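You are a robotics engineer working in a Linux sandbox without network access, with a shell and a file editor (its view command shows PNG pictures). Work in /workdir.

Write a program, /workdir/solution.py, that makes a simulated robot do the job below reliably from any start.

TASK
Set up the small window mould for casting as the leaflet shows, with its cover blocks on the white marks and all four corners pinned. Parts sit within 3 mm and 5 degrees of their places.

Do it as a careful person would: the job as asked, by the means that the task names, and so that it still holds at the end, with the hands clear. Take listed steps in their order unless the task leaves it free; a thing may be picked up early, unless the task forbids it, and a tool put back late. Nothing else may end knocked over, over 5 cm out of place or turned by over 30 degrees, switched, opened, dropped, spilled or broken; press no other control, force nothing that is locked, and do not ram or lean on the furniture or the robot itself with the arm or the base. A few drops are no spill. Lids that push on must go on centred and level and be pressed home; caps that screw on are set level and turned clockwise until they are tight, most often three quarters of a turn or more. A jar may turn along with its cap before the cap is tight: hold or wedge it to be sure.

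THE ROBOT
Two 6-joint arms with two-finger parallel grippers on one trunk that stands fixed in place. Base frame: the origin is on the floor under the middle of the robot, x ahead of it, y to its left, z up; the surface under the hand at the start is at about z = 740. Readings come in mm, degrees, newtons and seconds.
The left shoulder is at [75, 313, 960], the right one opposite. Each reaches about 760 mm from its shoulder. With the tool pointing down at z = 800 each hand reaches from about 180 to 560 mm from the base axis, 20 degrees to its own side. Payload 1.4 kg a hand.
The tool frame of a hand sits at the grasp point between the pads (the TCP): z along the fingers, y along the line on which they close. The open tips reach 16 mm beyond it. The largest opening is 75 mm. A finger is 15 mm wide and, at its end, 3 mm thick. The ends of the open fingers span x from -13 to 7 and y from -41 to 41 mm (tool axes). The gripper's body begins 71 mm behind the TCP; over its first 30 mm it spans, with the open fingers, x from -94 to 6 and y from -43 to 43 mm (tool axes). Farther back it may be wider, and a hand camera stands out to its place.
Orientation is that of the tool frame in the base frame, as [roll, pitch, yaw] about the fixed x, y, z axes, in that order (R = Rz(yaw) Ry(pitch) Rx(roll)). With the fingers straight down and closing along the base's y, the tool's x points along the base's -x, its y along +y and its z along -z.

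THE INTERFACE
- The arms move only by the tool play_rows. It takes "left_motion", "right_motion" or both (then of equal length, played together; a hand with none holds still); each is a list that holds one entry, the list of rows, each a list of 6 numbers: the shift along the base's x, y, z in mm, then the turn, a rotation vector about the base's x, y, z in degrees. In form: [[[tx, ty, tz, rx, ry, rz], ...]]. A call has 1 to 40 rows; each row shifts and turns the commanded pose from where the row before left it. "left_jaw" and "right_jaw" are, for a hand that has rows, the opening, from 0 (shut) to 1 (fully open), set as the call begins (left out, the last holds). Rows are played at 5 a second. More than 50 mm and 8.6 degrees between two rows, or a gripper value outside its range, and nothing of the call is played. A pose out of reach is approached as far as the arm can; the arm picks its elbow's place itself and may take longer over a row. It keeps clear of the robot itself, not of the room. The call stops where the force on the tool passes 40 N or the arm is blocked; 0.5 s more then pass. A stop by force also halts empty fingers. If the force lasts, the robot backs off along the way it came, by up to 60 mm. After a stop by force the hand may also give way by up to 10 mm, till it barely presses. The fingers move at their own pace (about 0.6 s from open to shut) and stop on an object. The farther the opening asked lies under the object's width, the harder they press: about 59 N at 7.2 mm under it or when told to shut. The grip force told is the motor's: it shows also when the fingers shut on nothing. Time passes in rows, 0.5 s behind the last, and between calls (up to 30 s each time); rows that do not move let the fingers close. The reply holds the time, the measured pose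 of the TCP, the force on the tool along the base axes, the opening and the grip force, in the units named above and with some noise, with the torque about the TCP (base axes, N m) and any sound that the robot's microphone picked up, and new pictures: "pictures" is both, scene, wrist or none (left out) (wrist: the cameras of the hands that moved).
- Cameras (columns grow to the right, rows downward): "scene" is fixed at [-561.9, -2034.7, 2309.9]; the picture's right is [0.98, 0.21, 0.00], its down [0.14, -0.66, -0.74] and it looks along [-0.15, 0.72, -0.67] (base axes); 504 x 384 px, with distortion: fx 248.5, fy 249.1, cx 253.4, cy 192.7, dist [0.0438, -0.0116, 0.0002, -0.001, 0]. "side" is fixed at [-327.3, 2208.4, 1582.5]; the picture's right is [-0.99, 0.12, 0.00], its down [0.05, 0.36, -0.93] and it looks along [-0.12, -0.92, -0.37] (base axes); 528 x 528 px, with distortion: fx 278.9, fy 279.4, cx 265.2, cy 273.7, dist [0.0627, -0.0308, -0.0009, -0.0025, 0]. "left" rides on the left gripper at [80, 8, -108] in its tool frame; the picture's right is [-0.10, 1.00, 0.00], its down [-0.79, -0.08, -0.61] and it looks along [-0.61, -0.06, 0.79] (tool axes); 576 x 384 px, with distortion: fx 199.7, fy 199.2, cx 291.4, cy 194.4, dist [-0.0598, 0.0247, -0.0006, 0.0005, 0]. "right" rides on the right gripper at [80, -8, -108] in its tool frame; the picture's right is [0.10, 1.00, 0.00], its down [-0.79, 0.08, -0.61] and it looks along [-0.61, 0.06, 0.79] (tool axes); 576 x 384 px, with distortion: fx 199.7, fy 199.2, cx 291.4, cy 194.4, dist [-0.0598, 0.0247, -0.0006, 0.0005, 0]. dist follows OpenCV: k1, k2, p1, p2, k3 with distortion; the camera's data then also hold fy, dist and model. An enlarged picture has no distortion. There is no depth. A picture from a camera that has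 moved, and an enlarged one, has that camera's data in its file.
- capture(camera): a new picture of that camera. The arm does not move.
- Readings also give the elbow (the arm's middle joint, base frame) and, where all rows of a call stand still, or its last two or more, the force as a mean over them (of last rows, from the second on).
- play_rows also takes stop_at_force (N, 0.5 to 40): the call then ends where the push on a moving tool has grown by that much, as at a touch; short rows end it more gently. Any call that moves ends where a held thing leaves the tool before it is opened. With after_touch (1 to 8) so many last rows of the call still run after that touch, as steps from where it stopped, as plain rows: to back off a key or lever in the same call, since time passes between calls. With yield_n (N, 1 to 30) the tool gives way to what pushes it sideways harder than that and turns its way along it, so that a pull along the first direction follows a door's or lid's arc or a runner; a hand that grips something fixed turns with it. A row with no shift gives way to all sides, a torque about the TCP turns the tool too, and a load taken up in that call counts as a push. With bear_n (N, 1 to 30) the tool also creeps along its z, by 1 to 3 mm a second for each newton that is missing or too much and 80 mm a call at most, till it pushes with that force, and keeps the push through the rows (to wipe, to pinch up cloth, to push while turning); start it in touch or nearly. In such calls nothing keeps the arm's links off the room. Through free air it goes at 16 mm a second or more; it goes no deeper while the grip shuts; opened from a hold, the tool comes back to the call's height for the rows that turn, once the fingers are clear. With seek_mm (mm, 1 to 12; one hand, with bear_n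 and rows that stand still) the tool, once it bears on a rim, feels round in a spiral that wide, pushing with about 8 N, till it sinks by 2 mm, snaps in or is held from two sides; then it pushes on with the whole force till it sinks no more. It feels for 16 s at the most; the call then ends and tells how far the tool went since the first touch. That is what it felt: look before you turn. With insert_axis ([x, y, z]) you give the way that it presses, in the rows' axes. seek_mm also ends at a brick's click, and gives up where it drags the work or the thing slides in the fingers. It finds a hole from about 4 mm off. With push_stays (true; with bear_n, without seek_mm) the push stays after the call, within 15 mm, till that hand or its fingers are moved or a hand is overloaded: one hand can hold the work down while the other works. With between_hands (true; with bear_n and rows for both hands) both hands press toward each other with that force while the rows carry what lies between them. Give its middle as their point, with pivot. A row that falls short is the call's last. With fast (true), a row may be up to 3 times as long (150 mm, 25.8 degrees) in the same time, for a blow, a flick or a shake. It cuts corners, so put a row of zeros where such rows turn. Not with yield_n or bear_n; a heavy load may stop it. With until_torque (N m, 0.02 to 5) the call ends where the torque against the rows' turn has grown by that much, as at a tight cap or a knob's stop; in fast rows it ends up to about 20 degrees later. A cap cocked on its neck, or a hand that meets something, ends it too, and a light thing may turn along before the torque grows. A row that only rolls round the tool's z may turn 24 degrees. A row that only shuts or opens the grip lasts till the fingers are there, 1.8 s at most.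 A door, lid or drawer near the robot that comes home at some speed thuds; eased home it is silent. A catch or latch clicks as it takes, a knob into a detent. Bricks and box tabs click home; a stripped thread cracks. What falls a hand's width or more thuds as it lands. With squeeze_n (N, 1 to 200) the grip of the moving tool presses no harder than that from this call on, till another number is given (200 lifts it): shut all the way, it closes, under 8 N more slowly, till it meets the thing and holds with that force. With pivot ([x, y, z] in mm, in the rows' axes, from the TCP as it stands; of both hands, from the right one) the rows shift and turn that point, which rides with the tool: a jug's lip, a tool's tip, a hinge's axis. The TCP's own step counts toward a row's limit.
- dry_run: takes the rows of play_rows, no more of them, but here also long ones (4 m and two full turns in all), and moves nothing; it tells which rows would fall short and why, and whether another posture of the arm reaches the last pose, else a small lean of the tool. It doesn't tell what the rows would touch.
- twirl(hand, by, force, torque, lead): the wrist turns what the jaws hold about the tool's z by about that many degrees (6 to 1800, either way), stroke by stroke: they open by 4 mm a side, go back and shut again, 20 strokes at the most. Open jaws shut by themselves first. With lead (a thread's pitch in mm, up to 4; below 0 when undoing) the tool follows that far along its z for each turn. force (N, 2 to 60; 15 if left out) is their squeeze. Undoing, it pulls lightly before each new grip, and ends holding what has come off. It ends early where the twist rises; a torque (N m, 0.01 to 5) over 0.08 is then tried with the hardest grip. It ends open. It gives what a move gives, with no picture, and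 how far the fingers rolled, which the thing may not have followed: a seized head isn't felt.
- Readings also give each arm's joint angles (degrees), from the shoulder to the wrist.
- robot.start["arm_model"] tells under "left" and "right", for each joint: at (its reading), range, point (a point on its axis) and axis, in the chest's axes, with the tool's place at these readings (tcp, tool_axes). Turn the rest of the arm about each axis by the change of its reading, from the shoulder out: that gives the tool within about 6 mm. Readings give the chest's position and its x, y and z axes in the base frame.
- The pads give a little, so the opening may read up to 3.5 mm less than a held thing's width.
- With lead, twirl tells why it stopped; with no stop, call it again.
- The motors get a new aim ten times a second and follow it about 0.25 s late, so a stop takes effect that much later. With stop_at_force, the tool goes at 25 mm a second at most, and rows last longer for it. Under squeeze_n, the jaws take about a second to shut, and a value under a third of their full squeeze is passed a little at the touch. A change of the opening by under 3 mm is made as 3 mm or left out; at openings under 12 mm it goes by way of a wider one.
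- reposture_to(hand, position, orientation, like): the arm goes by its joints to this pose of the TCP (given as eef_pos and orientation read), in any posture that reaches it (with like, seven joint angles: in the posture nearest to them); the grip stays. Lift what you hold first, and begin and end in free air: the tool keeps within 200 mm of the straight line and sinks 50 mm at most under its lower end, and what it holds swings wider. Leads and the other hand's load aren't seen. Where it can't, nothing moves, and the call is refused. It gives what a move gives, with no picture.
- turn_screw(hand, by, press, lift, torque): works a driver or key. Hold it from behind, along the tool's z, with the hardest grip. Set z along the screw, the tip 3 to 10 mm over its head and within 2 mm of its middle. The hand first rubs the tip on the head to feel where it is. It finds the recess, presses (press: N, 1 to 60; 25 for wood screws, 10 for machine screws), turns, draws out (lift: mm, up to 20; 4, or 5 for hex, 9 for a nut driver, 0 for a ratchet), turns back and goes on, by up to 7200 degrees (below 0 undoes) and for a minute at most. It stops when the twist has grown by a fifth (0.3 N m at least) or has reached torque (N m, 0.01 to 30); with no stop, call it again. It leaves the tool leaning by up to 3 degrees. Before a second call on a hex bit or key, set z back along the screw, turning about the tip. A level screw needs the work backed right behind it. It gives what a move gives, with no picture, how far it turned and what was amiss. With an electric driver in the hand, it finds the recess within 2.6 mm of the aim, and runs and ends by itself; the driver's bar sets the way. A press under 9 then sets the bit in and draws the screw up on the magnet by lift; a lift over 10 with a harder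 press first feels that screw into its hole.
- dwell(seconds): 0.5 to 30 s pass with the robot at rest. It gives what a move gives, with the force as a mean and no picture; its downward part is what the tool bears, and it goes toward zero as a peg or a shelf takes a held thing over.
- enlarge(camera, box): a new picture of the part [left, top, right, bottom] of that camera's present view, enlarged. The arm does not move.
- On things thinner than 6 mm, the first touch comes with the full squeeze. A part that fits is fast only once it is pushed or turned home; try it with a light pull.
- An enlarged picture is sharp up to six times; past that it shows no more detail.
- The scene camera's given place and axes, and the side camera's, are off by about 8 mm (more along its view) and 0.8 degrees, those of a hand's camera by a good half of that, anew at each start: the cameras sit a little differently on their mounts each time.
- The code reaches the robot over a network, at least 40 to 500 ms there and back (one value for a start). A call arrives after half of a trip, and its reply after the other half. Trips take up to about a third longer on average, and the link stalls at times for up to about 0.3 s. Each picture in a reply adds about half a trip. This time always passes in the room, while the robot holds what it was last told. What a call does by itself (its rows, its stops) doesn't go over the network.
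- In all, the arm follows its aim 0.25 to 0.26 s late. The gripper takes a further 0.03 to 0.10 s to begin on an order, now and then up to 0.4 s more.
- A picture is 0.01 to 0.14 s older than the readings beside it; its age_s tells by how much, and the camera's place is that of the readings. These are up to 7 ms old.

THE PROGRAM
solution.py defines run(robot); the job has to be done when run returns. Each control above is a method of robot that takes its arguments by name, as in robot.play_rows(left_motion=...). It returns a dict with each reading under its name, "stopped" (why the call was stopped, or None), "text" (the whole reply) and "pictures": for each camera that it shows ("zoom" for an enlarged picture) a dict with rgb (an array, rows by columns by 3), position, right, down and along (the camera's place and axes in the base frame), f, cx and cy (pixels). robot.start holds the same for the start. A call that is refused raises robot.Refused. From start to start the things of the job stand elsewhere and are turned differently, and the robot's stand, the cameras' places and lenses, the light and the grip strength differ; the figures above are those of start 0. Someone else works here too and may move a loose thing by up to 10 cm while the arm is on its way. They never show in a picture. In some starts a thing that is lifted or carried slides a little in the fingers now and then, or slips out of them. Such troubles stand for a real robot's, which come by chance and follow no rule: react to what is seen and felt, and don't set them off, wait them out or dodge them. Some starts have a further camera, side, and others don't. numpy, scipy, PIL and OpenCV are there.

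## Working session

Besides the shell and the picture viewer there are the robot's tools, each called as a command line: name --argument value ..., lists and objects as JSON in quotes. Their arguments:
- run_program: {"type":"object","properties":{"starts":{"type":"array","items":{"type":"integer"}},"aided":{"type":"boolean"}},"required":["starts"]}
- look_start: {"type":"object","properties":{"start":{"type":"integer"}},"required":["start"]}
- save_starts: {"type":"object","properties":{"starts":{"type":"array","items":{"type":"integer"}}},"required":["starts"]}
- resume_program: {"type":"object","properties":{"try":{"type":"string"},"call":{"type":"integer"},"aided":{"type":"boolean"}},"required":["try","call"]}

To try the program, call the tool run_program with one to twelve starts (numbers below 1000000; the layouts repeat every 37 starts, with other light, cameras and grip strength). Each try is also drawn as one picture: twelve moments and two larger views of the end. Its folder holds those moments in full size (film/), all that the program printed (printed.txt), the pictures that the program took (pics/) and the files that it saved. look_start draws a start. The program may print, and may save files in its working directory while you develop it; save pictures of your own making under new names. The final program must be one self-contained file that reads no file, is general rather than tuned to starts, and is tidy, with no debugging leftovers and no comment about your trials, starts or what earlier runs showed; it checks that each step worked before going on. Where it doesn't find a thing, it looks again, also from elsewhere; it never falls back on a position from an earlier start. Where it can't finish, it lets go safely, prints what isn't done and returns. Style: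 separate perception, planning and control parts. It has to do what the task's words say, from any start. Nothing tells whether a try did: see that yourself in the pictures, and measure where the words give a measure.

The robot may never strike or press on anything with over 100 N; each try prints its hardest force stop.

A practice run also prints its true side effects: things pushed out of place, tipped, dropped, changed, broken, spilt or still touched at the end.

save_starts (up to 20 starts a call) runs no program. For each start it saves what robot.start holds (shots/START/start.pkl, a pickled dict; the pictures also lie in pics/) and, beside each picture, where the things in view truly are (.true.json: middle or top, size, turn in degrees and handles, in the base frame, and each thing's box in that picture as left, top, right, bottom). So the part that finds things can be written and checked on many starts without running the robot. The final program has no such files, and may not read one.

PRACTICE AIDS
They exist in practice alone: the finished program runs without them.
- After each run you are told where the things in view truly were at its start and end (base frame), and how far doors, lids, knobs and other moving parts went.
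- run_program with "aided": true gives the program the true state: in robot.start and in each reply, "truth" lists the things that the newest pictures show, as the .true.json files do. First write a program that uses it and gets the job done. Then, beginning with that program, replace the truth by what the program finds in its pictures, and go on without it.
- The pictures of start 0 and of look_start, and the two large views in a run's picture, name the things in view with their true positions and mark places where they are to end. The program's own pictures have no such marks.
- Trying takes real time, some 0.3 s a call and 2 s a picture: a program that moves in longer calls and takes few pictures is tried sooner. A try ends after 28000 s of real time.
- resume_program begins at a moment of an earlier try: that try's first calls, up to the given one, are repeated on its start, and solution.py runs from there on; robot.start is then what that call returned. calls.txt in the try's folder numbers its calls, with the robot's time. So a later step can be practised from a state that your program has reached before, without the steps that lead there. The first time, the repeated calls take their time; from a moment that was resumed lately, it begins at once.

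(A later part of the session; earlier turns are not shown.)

View /workdir/pics/mont.png

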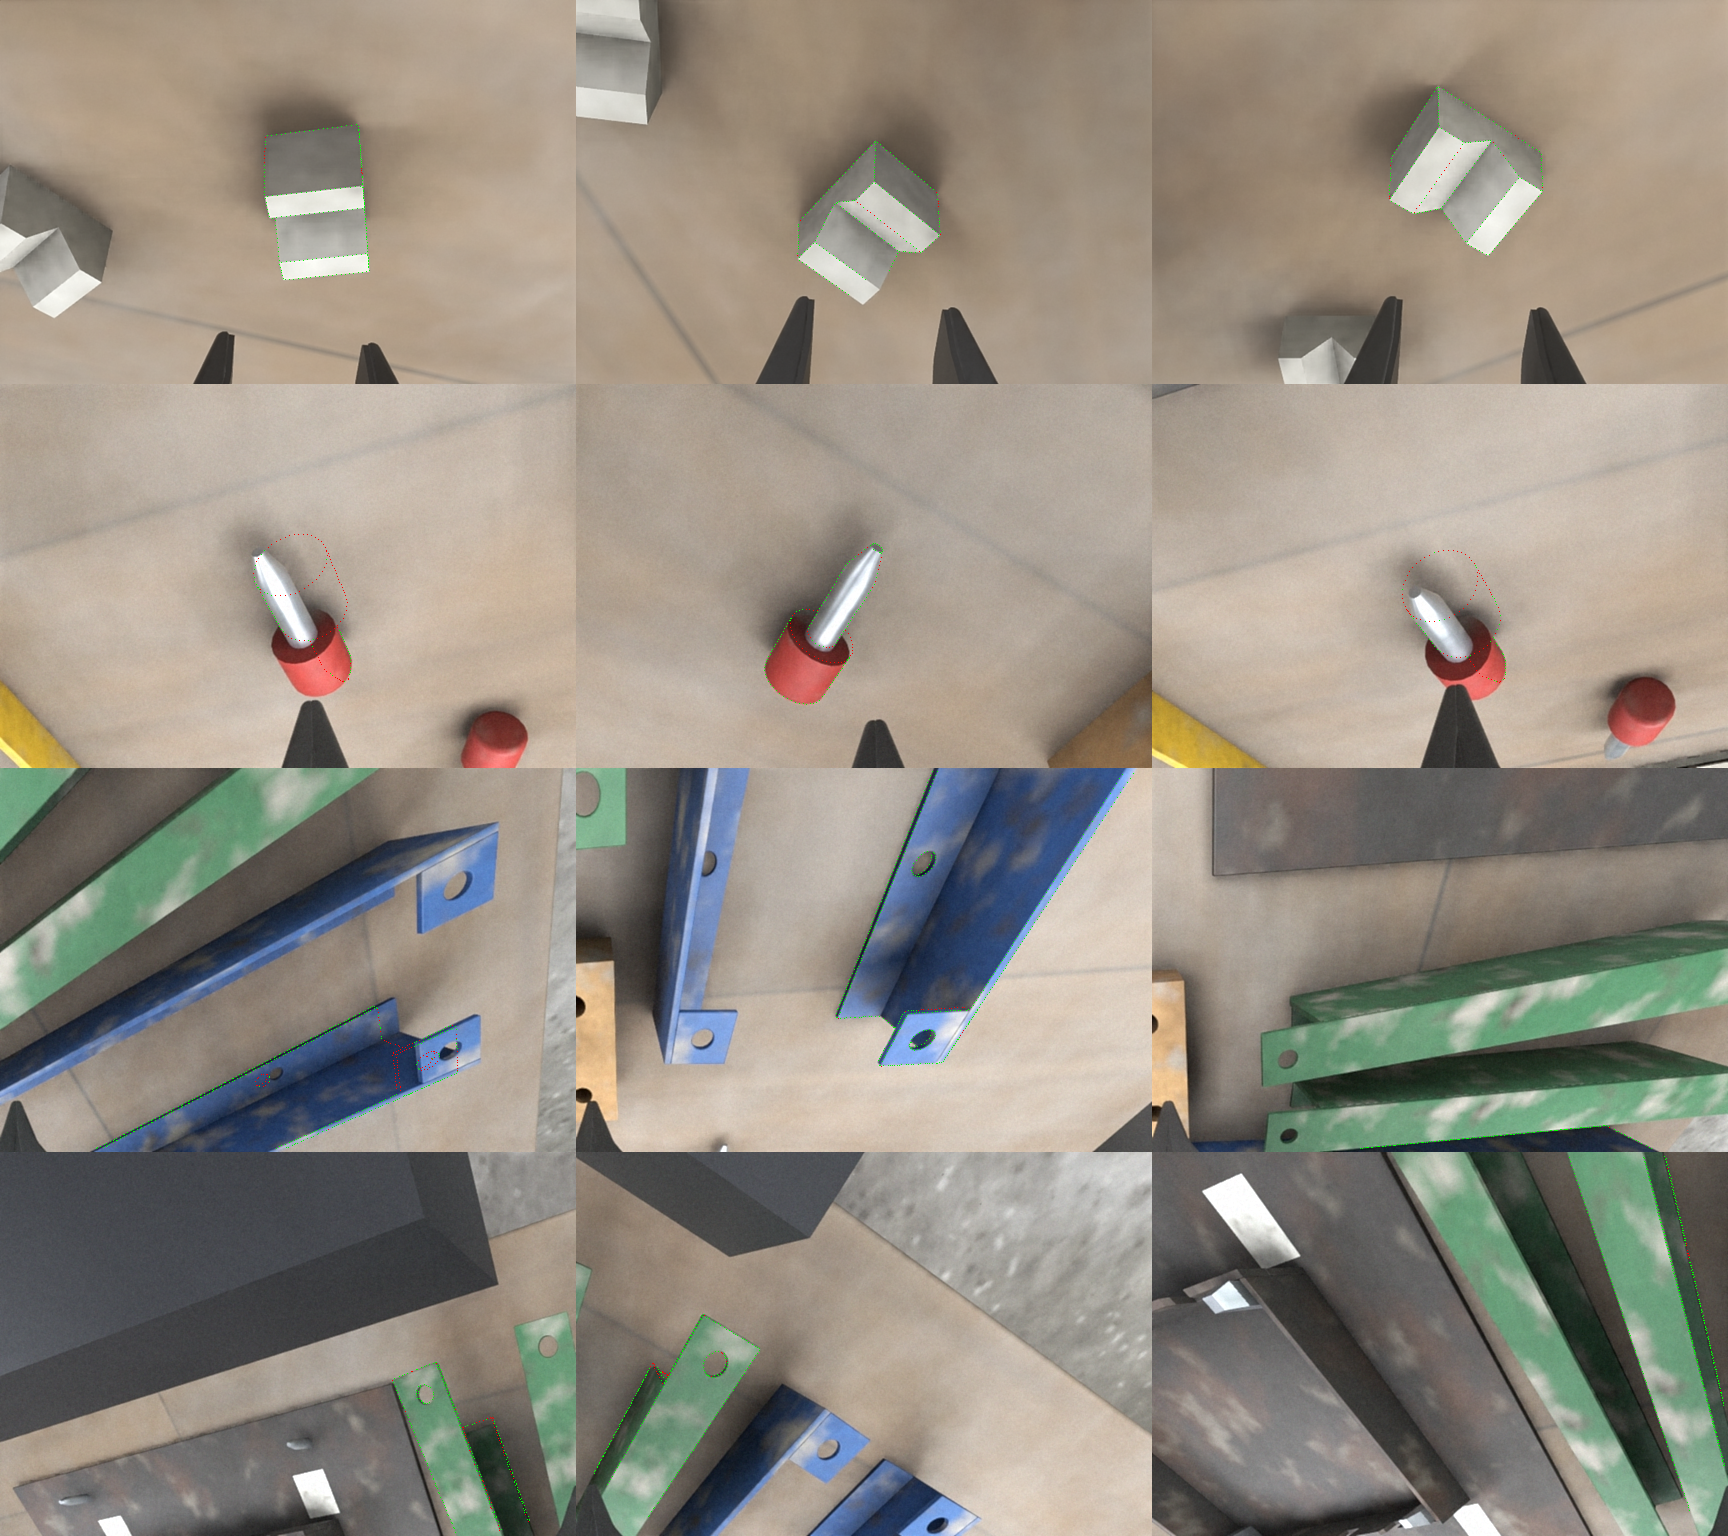

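```bash
cd /workdir; ls; ls src dev runs; wc -l src/*.py dev/*.py
```

```text
dev
pics
runs
shots
solution.py
src
start0
dev:
a1.py
a2.py
a3.py
a4.py
a5.py
a6.py
a7.py
a8.py
a9.py
b1.py
b2.py
b3.py
b4.py
b5.py
b6.py
basefit.pkl
e1.py
e2.py
e3.py
e4.py
e5.py
ex_base.py
kin0.py
layouts.py
lib.py
mont.py
survey_base.pkl
util.py
views0.pkl

runs:
003_start0
004_start0
005_start0
006_start0
007_start0
008_start0
009_start0
009_start1
010_start0
010_start1
010_start10
010_start12
010_start15
010_start16
010_start20
010_start3
010_start30
010_start34
010_start5
010_start8
011_start0

src:
a_geometry.py
b_shape.py
d_vision.py
e_arm.py
   87 src/a_geometry.py
  109 src/b_shape.py
  167 src/d_vision.py
  154 src/e_arm.py
   15 dev/a1.py
   10 dev/a2.py
   31 dev/a3.py
   12 dev/a4.py
   12 dev/a5.py
   43 dev/a6.py
   32 dev/a7.py
   20 dev/a8.py
    8 dev/a9.py
   11 dev/b1.py
    9 dev/b2.py
   51 dev/b3.py
   44 dev/b4.py
   21 dev/b5.py
   45 dev/b6.py
   22 dev/e1.py
   28 dev/e2.py
   28 dev/e3.py
   19 dev/e4.py
   49 dev/e5.py
   40 dev/ex_base.py
   35 dev/kin0.py
   28 dev/layouts.py
   67 dev/lib.py
   10 dev/mont.py
   31 dev/util.py
 1238 total
```

```bash
cd /workdir; cat src/a_geometry.py src/b_shape.py
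```

```text
"""Sets up the small window mould: cover blocks, rods, grille bars, core frame, walls, pins.

Parts: geometry and part models, perception, the arm's model, control, planning, the job.
Units are mm and degrees; poses are 4x4 matrices.
"""
import itertools

import cv2
import numpy as np
from scipy import ndimage
from scipy.optimize import least_squares
from scipy.spatial import ConvexHull
from scipy.spatial.transform import Rotation

inv = np.linalg.inv
norm = np.linalg.norm


# ============================================================================ geometry

def rot(axis, deg):
    c, s = np.cos(np.radians(deg)), np.sin(np.radians(deg))
    if axis == 'x':
        return np.array([[1, 0, 0], [0, c, -s], [0, s, c]])
    if axis == 'y':
        return np.array([[c, 0, s], [0, 1, 0], [-s, 0, c]])
    return np.array([[c, -s, 0], [s, c, 0], [0, 0, 1]])


def frame(R=None, p=(0, 0, 0)):
    T = np.eye(4)
    if R is not None:
        T[:3, :3] = R
    T[:3, 3] = p
    return T


def shift(x=0.0, y=0.0, z=0.0):
    return frame(p=(x, y, z))


def flat(x, y, z, yaw=0.0):
    return frame(rot('z', yaw), (x, y, z))


def rotvec(R):
    return np.degrees(Rotation.from_matrix(R).as_rotvec())


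def twist(v):
    """The pose of a shift and a rotation vector."""
    return frame(cv2.Rodrigues(np.radians(np.asarray(v[3:6], float)))[0], v[:3])


def untwist(T):
    return np.concatenate([T[..., :3, 3], rotvec(T[..., :3, :3])], -1)


def step(A, B):
    """Shift and turn, along and about the base axes, that lead from pose A to pose B."""
    return np.r_[B[:3, 3] - A[:3, 3], rotvec(B[:3, :3] @ A[:3, :3].T)]


def stepped(A, v):
    return frame(twist(v)[:3, :3] @ A[:3, :3], A[:3, 3] + v[:3])


def carry(T, points):
    return np.asarray(points, float) @ T[:3, :3].T + T[:3, 3]


def yaw_of(T):
    return np.degrees(np.arctan2(T[1, 0], T[0, 0]))


def lean_of(T):
    return np.degrees(np.arccos(np.clip(T[2, 2], -1, 1)))


def wrap(deg, period=360.0):
    return (deg + period / 2) % period - period / 2


def unit(v):
    return v / np.maximum(norm(v, axis=-1, keepdims=True), 1e-9)


# ============================================================================ part models

def box(x0, x1, y0, y1, z0, z1):
    return np.array(list(itertools.product((x0, x1), (y0, y1), (z0, z1))), float)


def ring(x, y, z, radius, sides=24):
    a = np.arange(sides) * 2 * np.pi / sides
    return np.c_[x + radius * np.cos(a), y + radius * np.sin(a), np.full(sides, float(z))]


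def lathe(x, y, profile):
    """An upright round body from (z, radius) pairs."""
    return np.vstack([ring(x, y, z, radius) for z, radius in profile])


def prism(profile, x0, x1):
    """A (y, z) profile drawn out along x."""
    return np.array([(x, y, z) for x in (x0, x1) for y, z in profile], float)


class Shape:
    """A rigid thing: convex solids, outlines drawn on them and upright bores, with points along all edges.

    A bore is (index of its solid, x, y, lower z, upper z, radius).
    """

    def __init__(self, solids, outlines=(), bores=(), spacing=1.0):
        self.bores = bores
        outlines = list(outlines) + [ring(x, y, z, radius) for _, x, y, *ends, radius in bores for z in ends]
        self.corners = np.vstack(list(solids) + list(outlines))
        self.solids, self.planes, self.balls = list(solids), [], []
        edges, first = [], 0
        for corners in solids:
            edges += self._add_solid(corners, first)
            first += len(corners)
        for line in outlines:
            for i in range(len(line)):
                edges.append((first + i, first + (i + 1) % len(line), np.zeros(3), np.zeros(3), False))
            first += len(line)
        self._sample(edges, spacing)

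    def _add_solid(self, corners, first):
        hull = ConvexHull(corners)
        self.planes.append(hull.equations[np.unique(hull.equations.round(4), axis=0, return_index=True)[1]])
        middle = (corners.min(0) + corners.max(0)) / 2
        self.balls.append((middle, norm(corners - middle, axis=1).max()))
        edges = []
        for f, (triangle, neighbours) in enumerate(zip(hull.simplices, hull.neighbors)):
            for k, g in enumerate(neighbours):
                n1, n2 = hull.equations[f, :3], hull.equations[g, :3]
                if f < g and n1 @ n2 < 0.9995:
                    i, j = np.delete(triangle, k)
                    edges.append((first + i, first + j, n1, n2, n1 @ n2 > 0.93))
        return edges

    def _sample(self, edges, spacing):
        rows = []
        for i, j, n1, n2, smooth in edges:
            length = norm(self.corners[j] - self.corners[i])
            count = max(1, int(round(length / spacing)))
            rows += [(i, j, (k + 0.5) / count, length / count, smooth, *n1, *n2) for k in range(count)]
        rows = np.array(rows, float)
        a, b = self.corners[rows[:, 0].astype(int)], self.corners[rows[:, 1].astype(int)]
        points, tangents = a + rows[:, 2:3] * (b - a), unit(b - a)
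        drawn = norm(rows[:, 5:8], axis=1) < 0.5
        keep = drawn | self._is_crease(points, tangents, rows[:, 5:8], rows[:, 4] > 0)
        self.ends, self.fraction = rows[keep, :2].astype(int), rows[keep, 2]
        self.points, self.tangents, self.drawn = points[keep], tangents[keep], drawn[keep]
        self.length, self.smooth = rows[keep, 3], rows[keep, 4] > 0
        self.face1, self.face2 = rows[keep, 5:8], rows[keep, 8:11]
        self.lot = np.arange(keep.sum()) * 0.6180339887 % 1

    def _is_crease(self, points, tangents, normals, smooth):
        """False where an edge of one solid lies buried, or flush with the face of another."""
        across = np.cross(tangents, normals)
        filled = sum(self.contains(points + 0.15 * (np.cos(a) * normals + np.sin(a) * across)).astype(int)
                     for a in (np.arange(24) + 0.5) * np.pi / 12)
        return np.where(smooth, filled <= 12, (filled != 12) & (filled < 23))

    def contains(self, points, margin=0.0):
        return self.distance(points) < margin

    def distance(self, points):
        """About how far the points lie outside."""
        return np.min([(points @ planes[:, :3].T + planes[:, 3]).max(1) for planes in self.planes], axis=0)

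    def hides(self, eye, points, margin=-0.05):
        """Which points this shape, grown by the margin, hides from the eye (all in its frame)."""
        rays = points - eye
        reach = norm(rays, axis=1)
        hidden = np.zeros(len(points), bool)
        for solid, (planes, (middle, radius)) in enumerate(zip(self.planes, self.balls)):
            along = np.clip(rays @ (middle - eye) / reach ** 2, 0, 1)
            near = ~hidden & (norm(eye + along[:, None] * rays - middle, axis=1) < radius + 2 * max(margin, 0))
            for _, x, y, *ends, bore in (b for b in self.bores if b[0] == solid):
                cuts = [eye[:2] + rays[:, :2] * (z - eye[2]) / np.minimum(rays[:, 2:], -1e-6) for z in ends]
                near &= np.maximum(*(norm(cut - (x, y), axis=1) for cut in cuts)) > bore - margin
            if not near.any():
                continue
            start = planes[:, :3] @ eye + planes[:, 3] - margin
            slope = rays[near] @ planes[:, :3].T
            cut = -start / np.where(np.abs(slope) < 1e-9, 1e-9, slope)
            enter = np.where(slope <= -1e-9, cut, 0).max(1)
            leave = np.where(slope > -1e-9, cut, 1).min(1)
            hidden[near] = np.maximum(enter, 0) < np.minimum(leave, 1 - 0.3 / reach[near])
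        return hidden
```

```bash
cd /workdir; cat src/d_vision.py src/e_arm.py
```

```text
# ============================================================================ perception: pictures and edges

class View:
    """One picture with its lens. Poses of things are given in the camera's frame."""

    def __init__(self, picture):
        self.rgb = np.ascontiguousarray(picture['rgb'])
        self.image = self.rgb.astype(np.float32)
        self.height, self.width = self.rgb.shape[:2]
        self.focal = np.array([picture['f'], picture.get('fy') or picture['f']], float)
        self.centre = np.array([picture['cx'], picture['cy']], float)
        dist = picture.get('dist')
        self.dist = np.zeros(5) if dist is None else np.asarray(dist, float)

    def project(self, points):
        z = np.maximum(points[..., 2], 1e-3)
        x, y = np.clip(points[..., 0] / z, -3, 3), np.clip(points[..., 1] / z, -3, 3)
        k1, k2, p1, p2, k3 = self.dist
        r2 = x * x + y * y
        s = 1 + r2 * (k1 + r2 * (k2 + r2 * k3))
        u = x * s + 2 * p1 * x * y + p2 * (r2 + 2 * x * x)
        v = y * s + p1 * (r2 + 2 * y * y) + 2 * p2 * x * y
        return np.stack([u, v], -1) * self.focal + self.centre

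    def rays(self, pixels):
        raw = (np.asarray(pixels, float).reshape(-1, 1, 2) - self.centre) / self.focal
        xy = cv2.undistortPointsIter(raw, np.eye(3), self.dist, None, None, (3, 30, 1e-8))[:, 0]
        return unit(np.c_[xy, np.ones(len(xy))])

    def shows(self, points, border=3):
        u = self.project(points)
        return ((points[..., 2] > 15) & (u[..., 0] > border) & (u[..., 0] < self.width - 1 - border)
                & (u[..., 1] > border) & (u[..., 1] < self.height - 1 - border))

    def colours(self, pixels):
        pixels = np.asarray(pixels, np.float32)
        grid = pixels.reshape(-1, pixels.shape[-2], 2) if pixels.ndim > 2 else pixels[None]
        found = cv2.remap(self.image, grid[..., 0], grid[..., 1], cv2.INTER_LINEAR, borderMode=cv2.BORDER_REPLICATE)
        return found.reshape(pixels.shape[:-1] + (3,))


class Sight:
    """A shape as one view should show it.

    pose(x) is the shape's pose in the camera's frame for the unknowns x; blockers are
    (shape, pose in the camera's frame, margin) of whatever may hide it.
    """

    def __init__(self, view, shape, pose, blockers=(), only=None, gap=3.0):
        self.view, self.shape, self.pose, self.blockers, self.only, self.gap = view, shape, pose, blockers, only, gap

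    def choose(self, x):
        """Picks the edge points that are in sight, a few pixels apart."""
        shape, view, T = self.shape, self.view, self.pose(x)
        eye = inv(T)[:3, 3]
        to_eye = eye - shape.points
        front1, front2 = (to_eye * shape.face1).sum(1) > 0, (to_eye * shape.face2).sum(1) > 0
        keep = shape.drawn | np.where(shape.smooth, front1 != front2, front1 | front2)
        if self.only is not None:
            keep &= self.only(shape.points)
        index = np.flatnonzero(keep)
        points = carry(T, shape.points[index])
        along = view.project(points + 0.1 * shape.tangents[index] @ T[:3, :3].T) - view.project(points)
        keep = view.shows(points) & (shape.lot[index] < 10 * norm(along, axis=1) * shape.length[index] / self.gap)
        keep[keep] = ~shape.hides(eye, shape.points[index[keep]])
        for other, place, margin in self.blockers:
            back = inv(place)
            keep[keep] = ~other.hides(back[:3, 3], carry(back, points[keep]), margin)
        self.index, self.along = index[keep], unit(along[keep])
        self.normal = self.along[:, ::-1] * (1, -1)
        self.pixels = view.project(points[keep])
        return len(self.index)

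    def offsets(self, x):
        """How far the chosen points move across their edges, in pixels, with the unknowns x."""
        moved = self.view.project(carry(self.pose(x), self.shape.points[self.index]))
        return ((moved - self.pixels) * self.normal).sum(1)

    def scan(self, reach):
        """Sharp edges within reach pixels to either side of each point: strength and exact offset."""
        s = np.arange(-reach - 3, reach + 4, dtype=float)
        line = self.pixels[:, None] + s[None, :, None] * self.normal[:, None]
        profile = sum(self.view.colours(line + k * self.along[:, None]) for k in (-2, -1, 0, 1, 2)) / 5
        slope = norm(profile[:, 2:] - profile[:, :-2], axis=2) / 2
        left, middle, right = slope[:, 1:-3], slope[:, 2:-2], slope[:, 3:-1]
        sharp = middle - 0.7 * np.minimum(slope[:, :-4], slope[:, 4:]) - 0.8
        inside = ((line[:, 3:-3] > 1) & (line[:, 3:-3] < (self.view.width - 2, self.view.height - 2))).all(2)
        peak = (middle > left) & (middle >= right) & (sharp > 0) & inside
        strength = np.where(peak, sharp ** 2 / (sharp ** 2 + 9), 0)
        exact = s[3:-3] + 0.5 * (left - right) / np.minimum(left - 2 * middle + right, -1e-6)
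        return strength, np.where(peak, exact, 1e3)


class Fit:
    """The unknowns that lay the shapes' edges on the pictures' edges, under a Gaussian prior."""

    EDGE_NOISE = 0.9

    def __init__(self, sights, spread, start=None, search=True, max_reach=40):
        spread = np.asarray(spread, float)
        self.root = np.diag(spread) if spread.ndim == 1 else np.linalg.cholesky(spread)
        self.sights, self.count, self.support = sights, 0, 0.0
        self.origin = np.zeros(len(self.root)) if start is None else np.asarray(start, float)
        self.z, self.data = np.zeros(len(self.root)), np.zeros((len(self.root),) * 2)
        if search and self._linearise():
            self._search(max_reach)
        for width in (1.6, 1.0, 0.7):
            if self._linearise():
                self._refine(width)
        self.x = self.origin + self.root @ self.z
        self.cov = self.root @ inv(self.data + np.eye(len(self.z))) @ self.root.T
        self.sigma = np.sqrt(np.diag(self.cov))

    def _linearise(self):
        x = self.origin + self.root @ self.z
        self.seen = [sight for sight in self.sights if sight.choose(x)]
        if self.seen:
            self.jacobian = np.vstack([np.stack([sight.offsets(x + 0.01 * column) / 0.01 for column in self.root.T], 1)
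                                       for sight in self.seen])
        return bool(self.seen)

    def _scan(self, reach):
        found = [sight.scan(reach) for sight in self.seen]
        return np.vstack([f[0] for f in found]), np.vstack([f[1] for f in found])

    def _search(self, max_reach):
        """Annealed random search over the prior, on the edge profiles."""
        spread = np.percentile(norm(self.jacobian, axis=1), 85)
        reach = int(np.clip(3 * spread + 2, 4, max_reach))
        strength = self._scan(reach)[0]
        rng = np.random.default_rng(0)
        rows = rng.permutation(len(strength))[:500]
        strength, J = strength[rows], self.jacobian[rows]
        metric = J.T @ J / len(J)
        best, radius = np.zeros((1, len(self.z))), 3 * spread + 1
        blur = max(spread / 3, 0.9)
        while True:
            taps = np.arange(-int(3 * blur), int(3 * blur) + 1)
            near = ndimage.grey_dilation(np.log(strength + 1e-3), structure=-0.5 * (taps[None] / blur) ** 2)
            table = np.pad(np.exp(near), ((0, 0), (1, 1))).astype(np.float32)
            scatter = np.linalg.cholesky(inv(np.eye(len(self.z)) + metric / radius ** 2))
            trials = best[rng.integers(len(best), size=2500)] + rng.normal(size=(2500, len(self.z))) @ scatter.T
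            trials = np.vstack([best, trials])
            column = np.clip(np.rint(trials @ J.T).astype(int) + reach + 1, 0, 2 * reach + 2)
            score = table[np.arange(len(J)), column].mean(1) - 0.002 * (trials ** 2).sum(1)
            best = trials[np.argsort(-score)[:40]]
            if radius < 0.5:
                break
            radius, blur = min(radius / 2, blur), max(blur / 1.7, 0.9)
        self.z = best[0]

    def _refine(self, width):
        strength, exact = self._scan(4)
        J, rows, moved = self.jacobian, np.arange(len(exact)), np.zeros(len(self.z))
        for _ in range(6):
            miss = exact - (J @ moved)[:, None]
            weight = strength * np.exp(-0.5 * (miss / width) ** 2)
            pick = weight.argmax(1)
            weight, miss = weight[rows, pick], np.clip(miss[rows, pick], -9, 9)
            self.data = J.T @ (J * weight[:, None]) / self.EDGE_NOISE ** 2
            pull = J.T @ (weight * miss) / self.EDGE_NOISE ** 2 - self.z - moved
            moved = moved + np.linalg.solve(self.data + np.eye(len(moved)), pull)
        self.z = self.z + moved
        self.weight, self.found = weight, exact[rows, pick]
        self.count, self.support = len(weight), float(np.mean(weight > 0.3))


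# ============================================================================ the arm's model

LINKS = (((60, -300, 960), 2), ((20, 0, 0), 1), ((0, 0, 264), 1), ((-60, 0, 245), 1), ((0, 0, 74), 0), ((0, 0, 0), 1))
FLANGE = frame(rot('x', -90), (44, 166.3, 0))
LIMITS = np.array([(-145, 170), (-85, 115), (21, 172), (-86, 86), (4, 176), (-116, 116)], float)
LINK_MASSES = ((1, 1.47, (0, 0, 132)), (2, 1.0, (-55, 0, 122)), (3, 0.47, (-20, 0, 55)), (4, 0.4, (0, 0, 0)),
               (5, 0.9, (4, 76, 0)))
MIRROR = np.outer([1, -1, 1, 1], [1, -1, 1, 1])
SIDES = ('left', 'right')


def link_frames(q):
    """The frames of the right arm's six links for joint angles q (any leading dimensions)."""
    cos, sin = np.cos(np.radians(q)), np.sin(np.radians(q))
    T, frames = np.eye(4), []
    for j, (place, axis) in enumerate(LINKS):
        A = np.tile(frame(p=place), q.shape[:-1] + (1, 1))
        a, b = (axis + 1) % 3, (axis + 2) % 3
        A[..., a, a], A[..., b, b], A[..., b, a], A[..., a, b] = cos[..., j], cos[..., j], sin[..., j], -sin[..., j]
        T = T @ A
        frames.append(T)
    return frames


def sided(side, T):
    """The left arm is the mirror image of the right one."""
    return T * MIRROR if side == 'left' else T


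def forward(side, q):
    return sided(side, link_frames(q)[-1] @ FLANGE)


def backward(side, T):
    """Joint angles, elbow up, for tool poses; NaN where the arm is too short."""
    T = sided(side, T)
    wrist = T[..., :3, 3] - 44 * T[..., :3, 0] - 166.3 * T[..., :3, 2] - LINKS[0][0]
    q1 = np.arctan2(wrist[..., 1], wrist[..., 0])
    (xx, xy, xz), (zx, zy, zz) = ((np.cos(q1) * v[..., 0] + np.sin(q1) * v[..., 1],
                                   np.cos(q1) * v[..., 1] - np.sin(q1) * v[..., 0], v[..., 2])
                                  for v in (T[..., 0], T[..., 2]))
    q5 = np.arccos(np.clip(zy, -1, 1))
    pitch = np.arctan2(zx, zz) % (2 * np.pi)
    q6 = np.arctan2(np.sin(q5) * xy - np.cos(q5) * (np.sin(pitch) * xx + np.cos(pitch) * xz),
                    np.cos(pitch) * xx - np.sin(pitch) * xz)
    out = np.hypot(wrist[..., 0], wrist[..., 1]) - 20 - 74 * np.sin(pitch)
    up = wrist[..., 2] - 74 * np.cos(pitch)
    upper, fore = 264, np.hypot(60, 245)
    bend = (out ** 2 + up ** 2 - upper ** 2 - fore ** 2) / (2 * upper * fore)
    bend = np.where(np.abs(bend) < 1, np.arccos(np.clip(bend, -1, 1)), np.nan)
    q2 = np.arctan2(out, up) - np.arctan2(fore * np.sin(bend), upper + fore * np.cos(bend))
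    q3 = bend + np.arctan2(60, 245)
    return np.degrees(np.stack([q1, q2, q3, pitch - q2 - q3, q5, q6], -1))


def slack(q):
    """How many degrees the joints are from their nearest limit; very negative if out of reach."""
    return np.nan_to_num(np.minimum(q - LIMITS[:, 0], LIMITS[:, 1] - q), nan=-99).min(-1)


def gravity_torques(q, masses):
    """N m on each joint from masses given as (link, kg, place on that link)."""
    frames = link_frames(q)
    torques = np.zeros(q.shape)
    for link, mass, place in masses:
        centre = frames[link][..., :3, :] @ np.r_[place, 1.0]
        for j in range(1, link + 1):
            arm, axis = centre - frames[j][..., :3, 3], frames[j][..., :3, LINKS[j][1]]
            torques[..., j] += 0.00981 * mass * (axis[..., 1] * arm[..., 0] - axis[..., 0] * arm[..., 1])
    return torques


class ArmModel:
    """Where an arm's tool and camera truly are in the mould's frame, learnt from pictures of the mould.

    The unknowns: the shoulder's place, each joint's zero, flex under torque and gain, the camera's seat.
    """

    SPREAD = np.r_[30, 30, 8, 1, 1, 5, 0.3, 1.5, 1.5, 4, 3, 7, 0.01, 0.08, 0.12, 0.5, 1, 1,
                   0.2, 0.5, 0.5, 0.5, 0.5, 0.3, 4, 4, 4, 0.5, 0.5, 0.5]
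    PLAY = np.array([0.08, 0.05, 0.05, 0.1, 0.15, 0.15])
    MID_ANGLES, MID_TORQUES = np.array([0, 40, 80, 50, 90, 0]), np.array([0, 9, 6, 0.3, 0, 0])

    def __init__(self, side, camera_seat):
        self.side, self.nominal_seat = side, camera_seat
        self.shoulder = sided(side, frame(p=LINKS[0][0]))
        self.robot_place = np.eye(4)
        self.x, self.cov = np.zeros(len(self.SPREAD)), np.diag(self.SPREAD ** 2)
        self.sightings = []
        self.seat_mean, self.seat_root = np.zeros(6), np.diag(1 / self.SPREAD[24:])

    def _stand(self, x):
        return self.robot_place @ self.shoulder @ twist(x[:6]) @ inv(self.shoulder)

    def _bend(self, q, x, load):
        torques = gravity_torques(q, LINK_MASSES) + load - self.MID_TORQUES
        return x[6:12] + x[12:18] * torques + x[18:24] * (q - self.MID_ANGLES) / 50

    @property
    def stand(self):
        """The robot's base frame in the mould's frame."""
        return self._stand(self.x)

    @property
    def seat(self):
        """The camera's pose in the tool's frame."""
        return self.nominal_seat @ twist(self.x[24:])

    def tool(self, q, load=0.0, x=None):
        x = self.x if x is None else x
        return self._stand(x) @ forward(self.side, q + self._bend(q, x, load))

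    def camera(self, q, load=0.0, x=None):
        x = self.x if x is None else x
        return self.tool(q, load, x) @ self.nominal_seat @ twist(x[24:])

    def joints(self, T, load=0.0):
        """The joint readings at which the tool truly has pose T."""
        true = backward(self.side, inv(self.stand) @ T)
        return true - self._bend(true - self._bend(true, self.x, load), self.x, load)

    def _slopes(self, q, load):
        back = inv(self.camera(q, load))
        return np.stack([untwist(back @ self.camera(q, load, self.x + 0.01 * d)) / 0.01 for d in np.eye(len(self.x))], -1)

    def _play(self, q):
        back = inv(self.camera(q))
        J = untwist(back @ self.camera(q + np.diag(self.PLAY)))
        return J.T @ J + np.diag([0.2, 0.2, 0.2, 0.04, 0.04, 0.04]) ** 2

    def camera_spread(self, q):
        """Covariance of the camera's pose, as a twist in its own frame."""
        J = self._slopes(q, 0.0)
        return J @ self.cov @ J.T + self._play(q)

    def learn(self, q, load, camera, cov):
        """Takes in a camera pose that was measured against the mould."""
        root = inv(np.linalg.cholesky(cov + self._play(q)))
        self.sightings.append((q, load + np.zeros(6), camera, root))
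        self.refit()

    def refit(self):
        qs, loads, cameras, roots = (np.array(column) for column in zip(*self.sightings))
        for _ in range(4 if len(qs) < 6 else 2):
            miss = (roots @ untwist(inv(self.camera(qs, loads)) @ cameras)[..., None])[..., 0]
            weight = np.ones(len(qs)) if len(qs) < 6 else 1 / np.sqrt(1 + np.minimum((miss ** 2).sum(1), 400) / 20)
            J = (weight[:, None, None] * (roots @ self._slopes(qs, loads))).reshape(-1, len(self.x))
            prior = np.diag(1 / self.SPREAD)
            prior[24:, 24:] = self.seat_root
            self.cov = inv(J.T @ J + prior.T @ prior)
            pull = prior.T @ prior @ (np.r_[np.zeros(24), self.seat_mean] - self.x)
            self.x = self.x + self.cov @ (J.T @ (weight[:, None] * miss).ravel() + pull)
```

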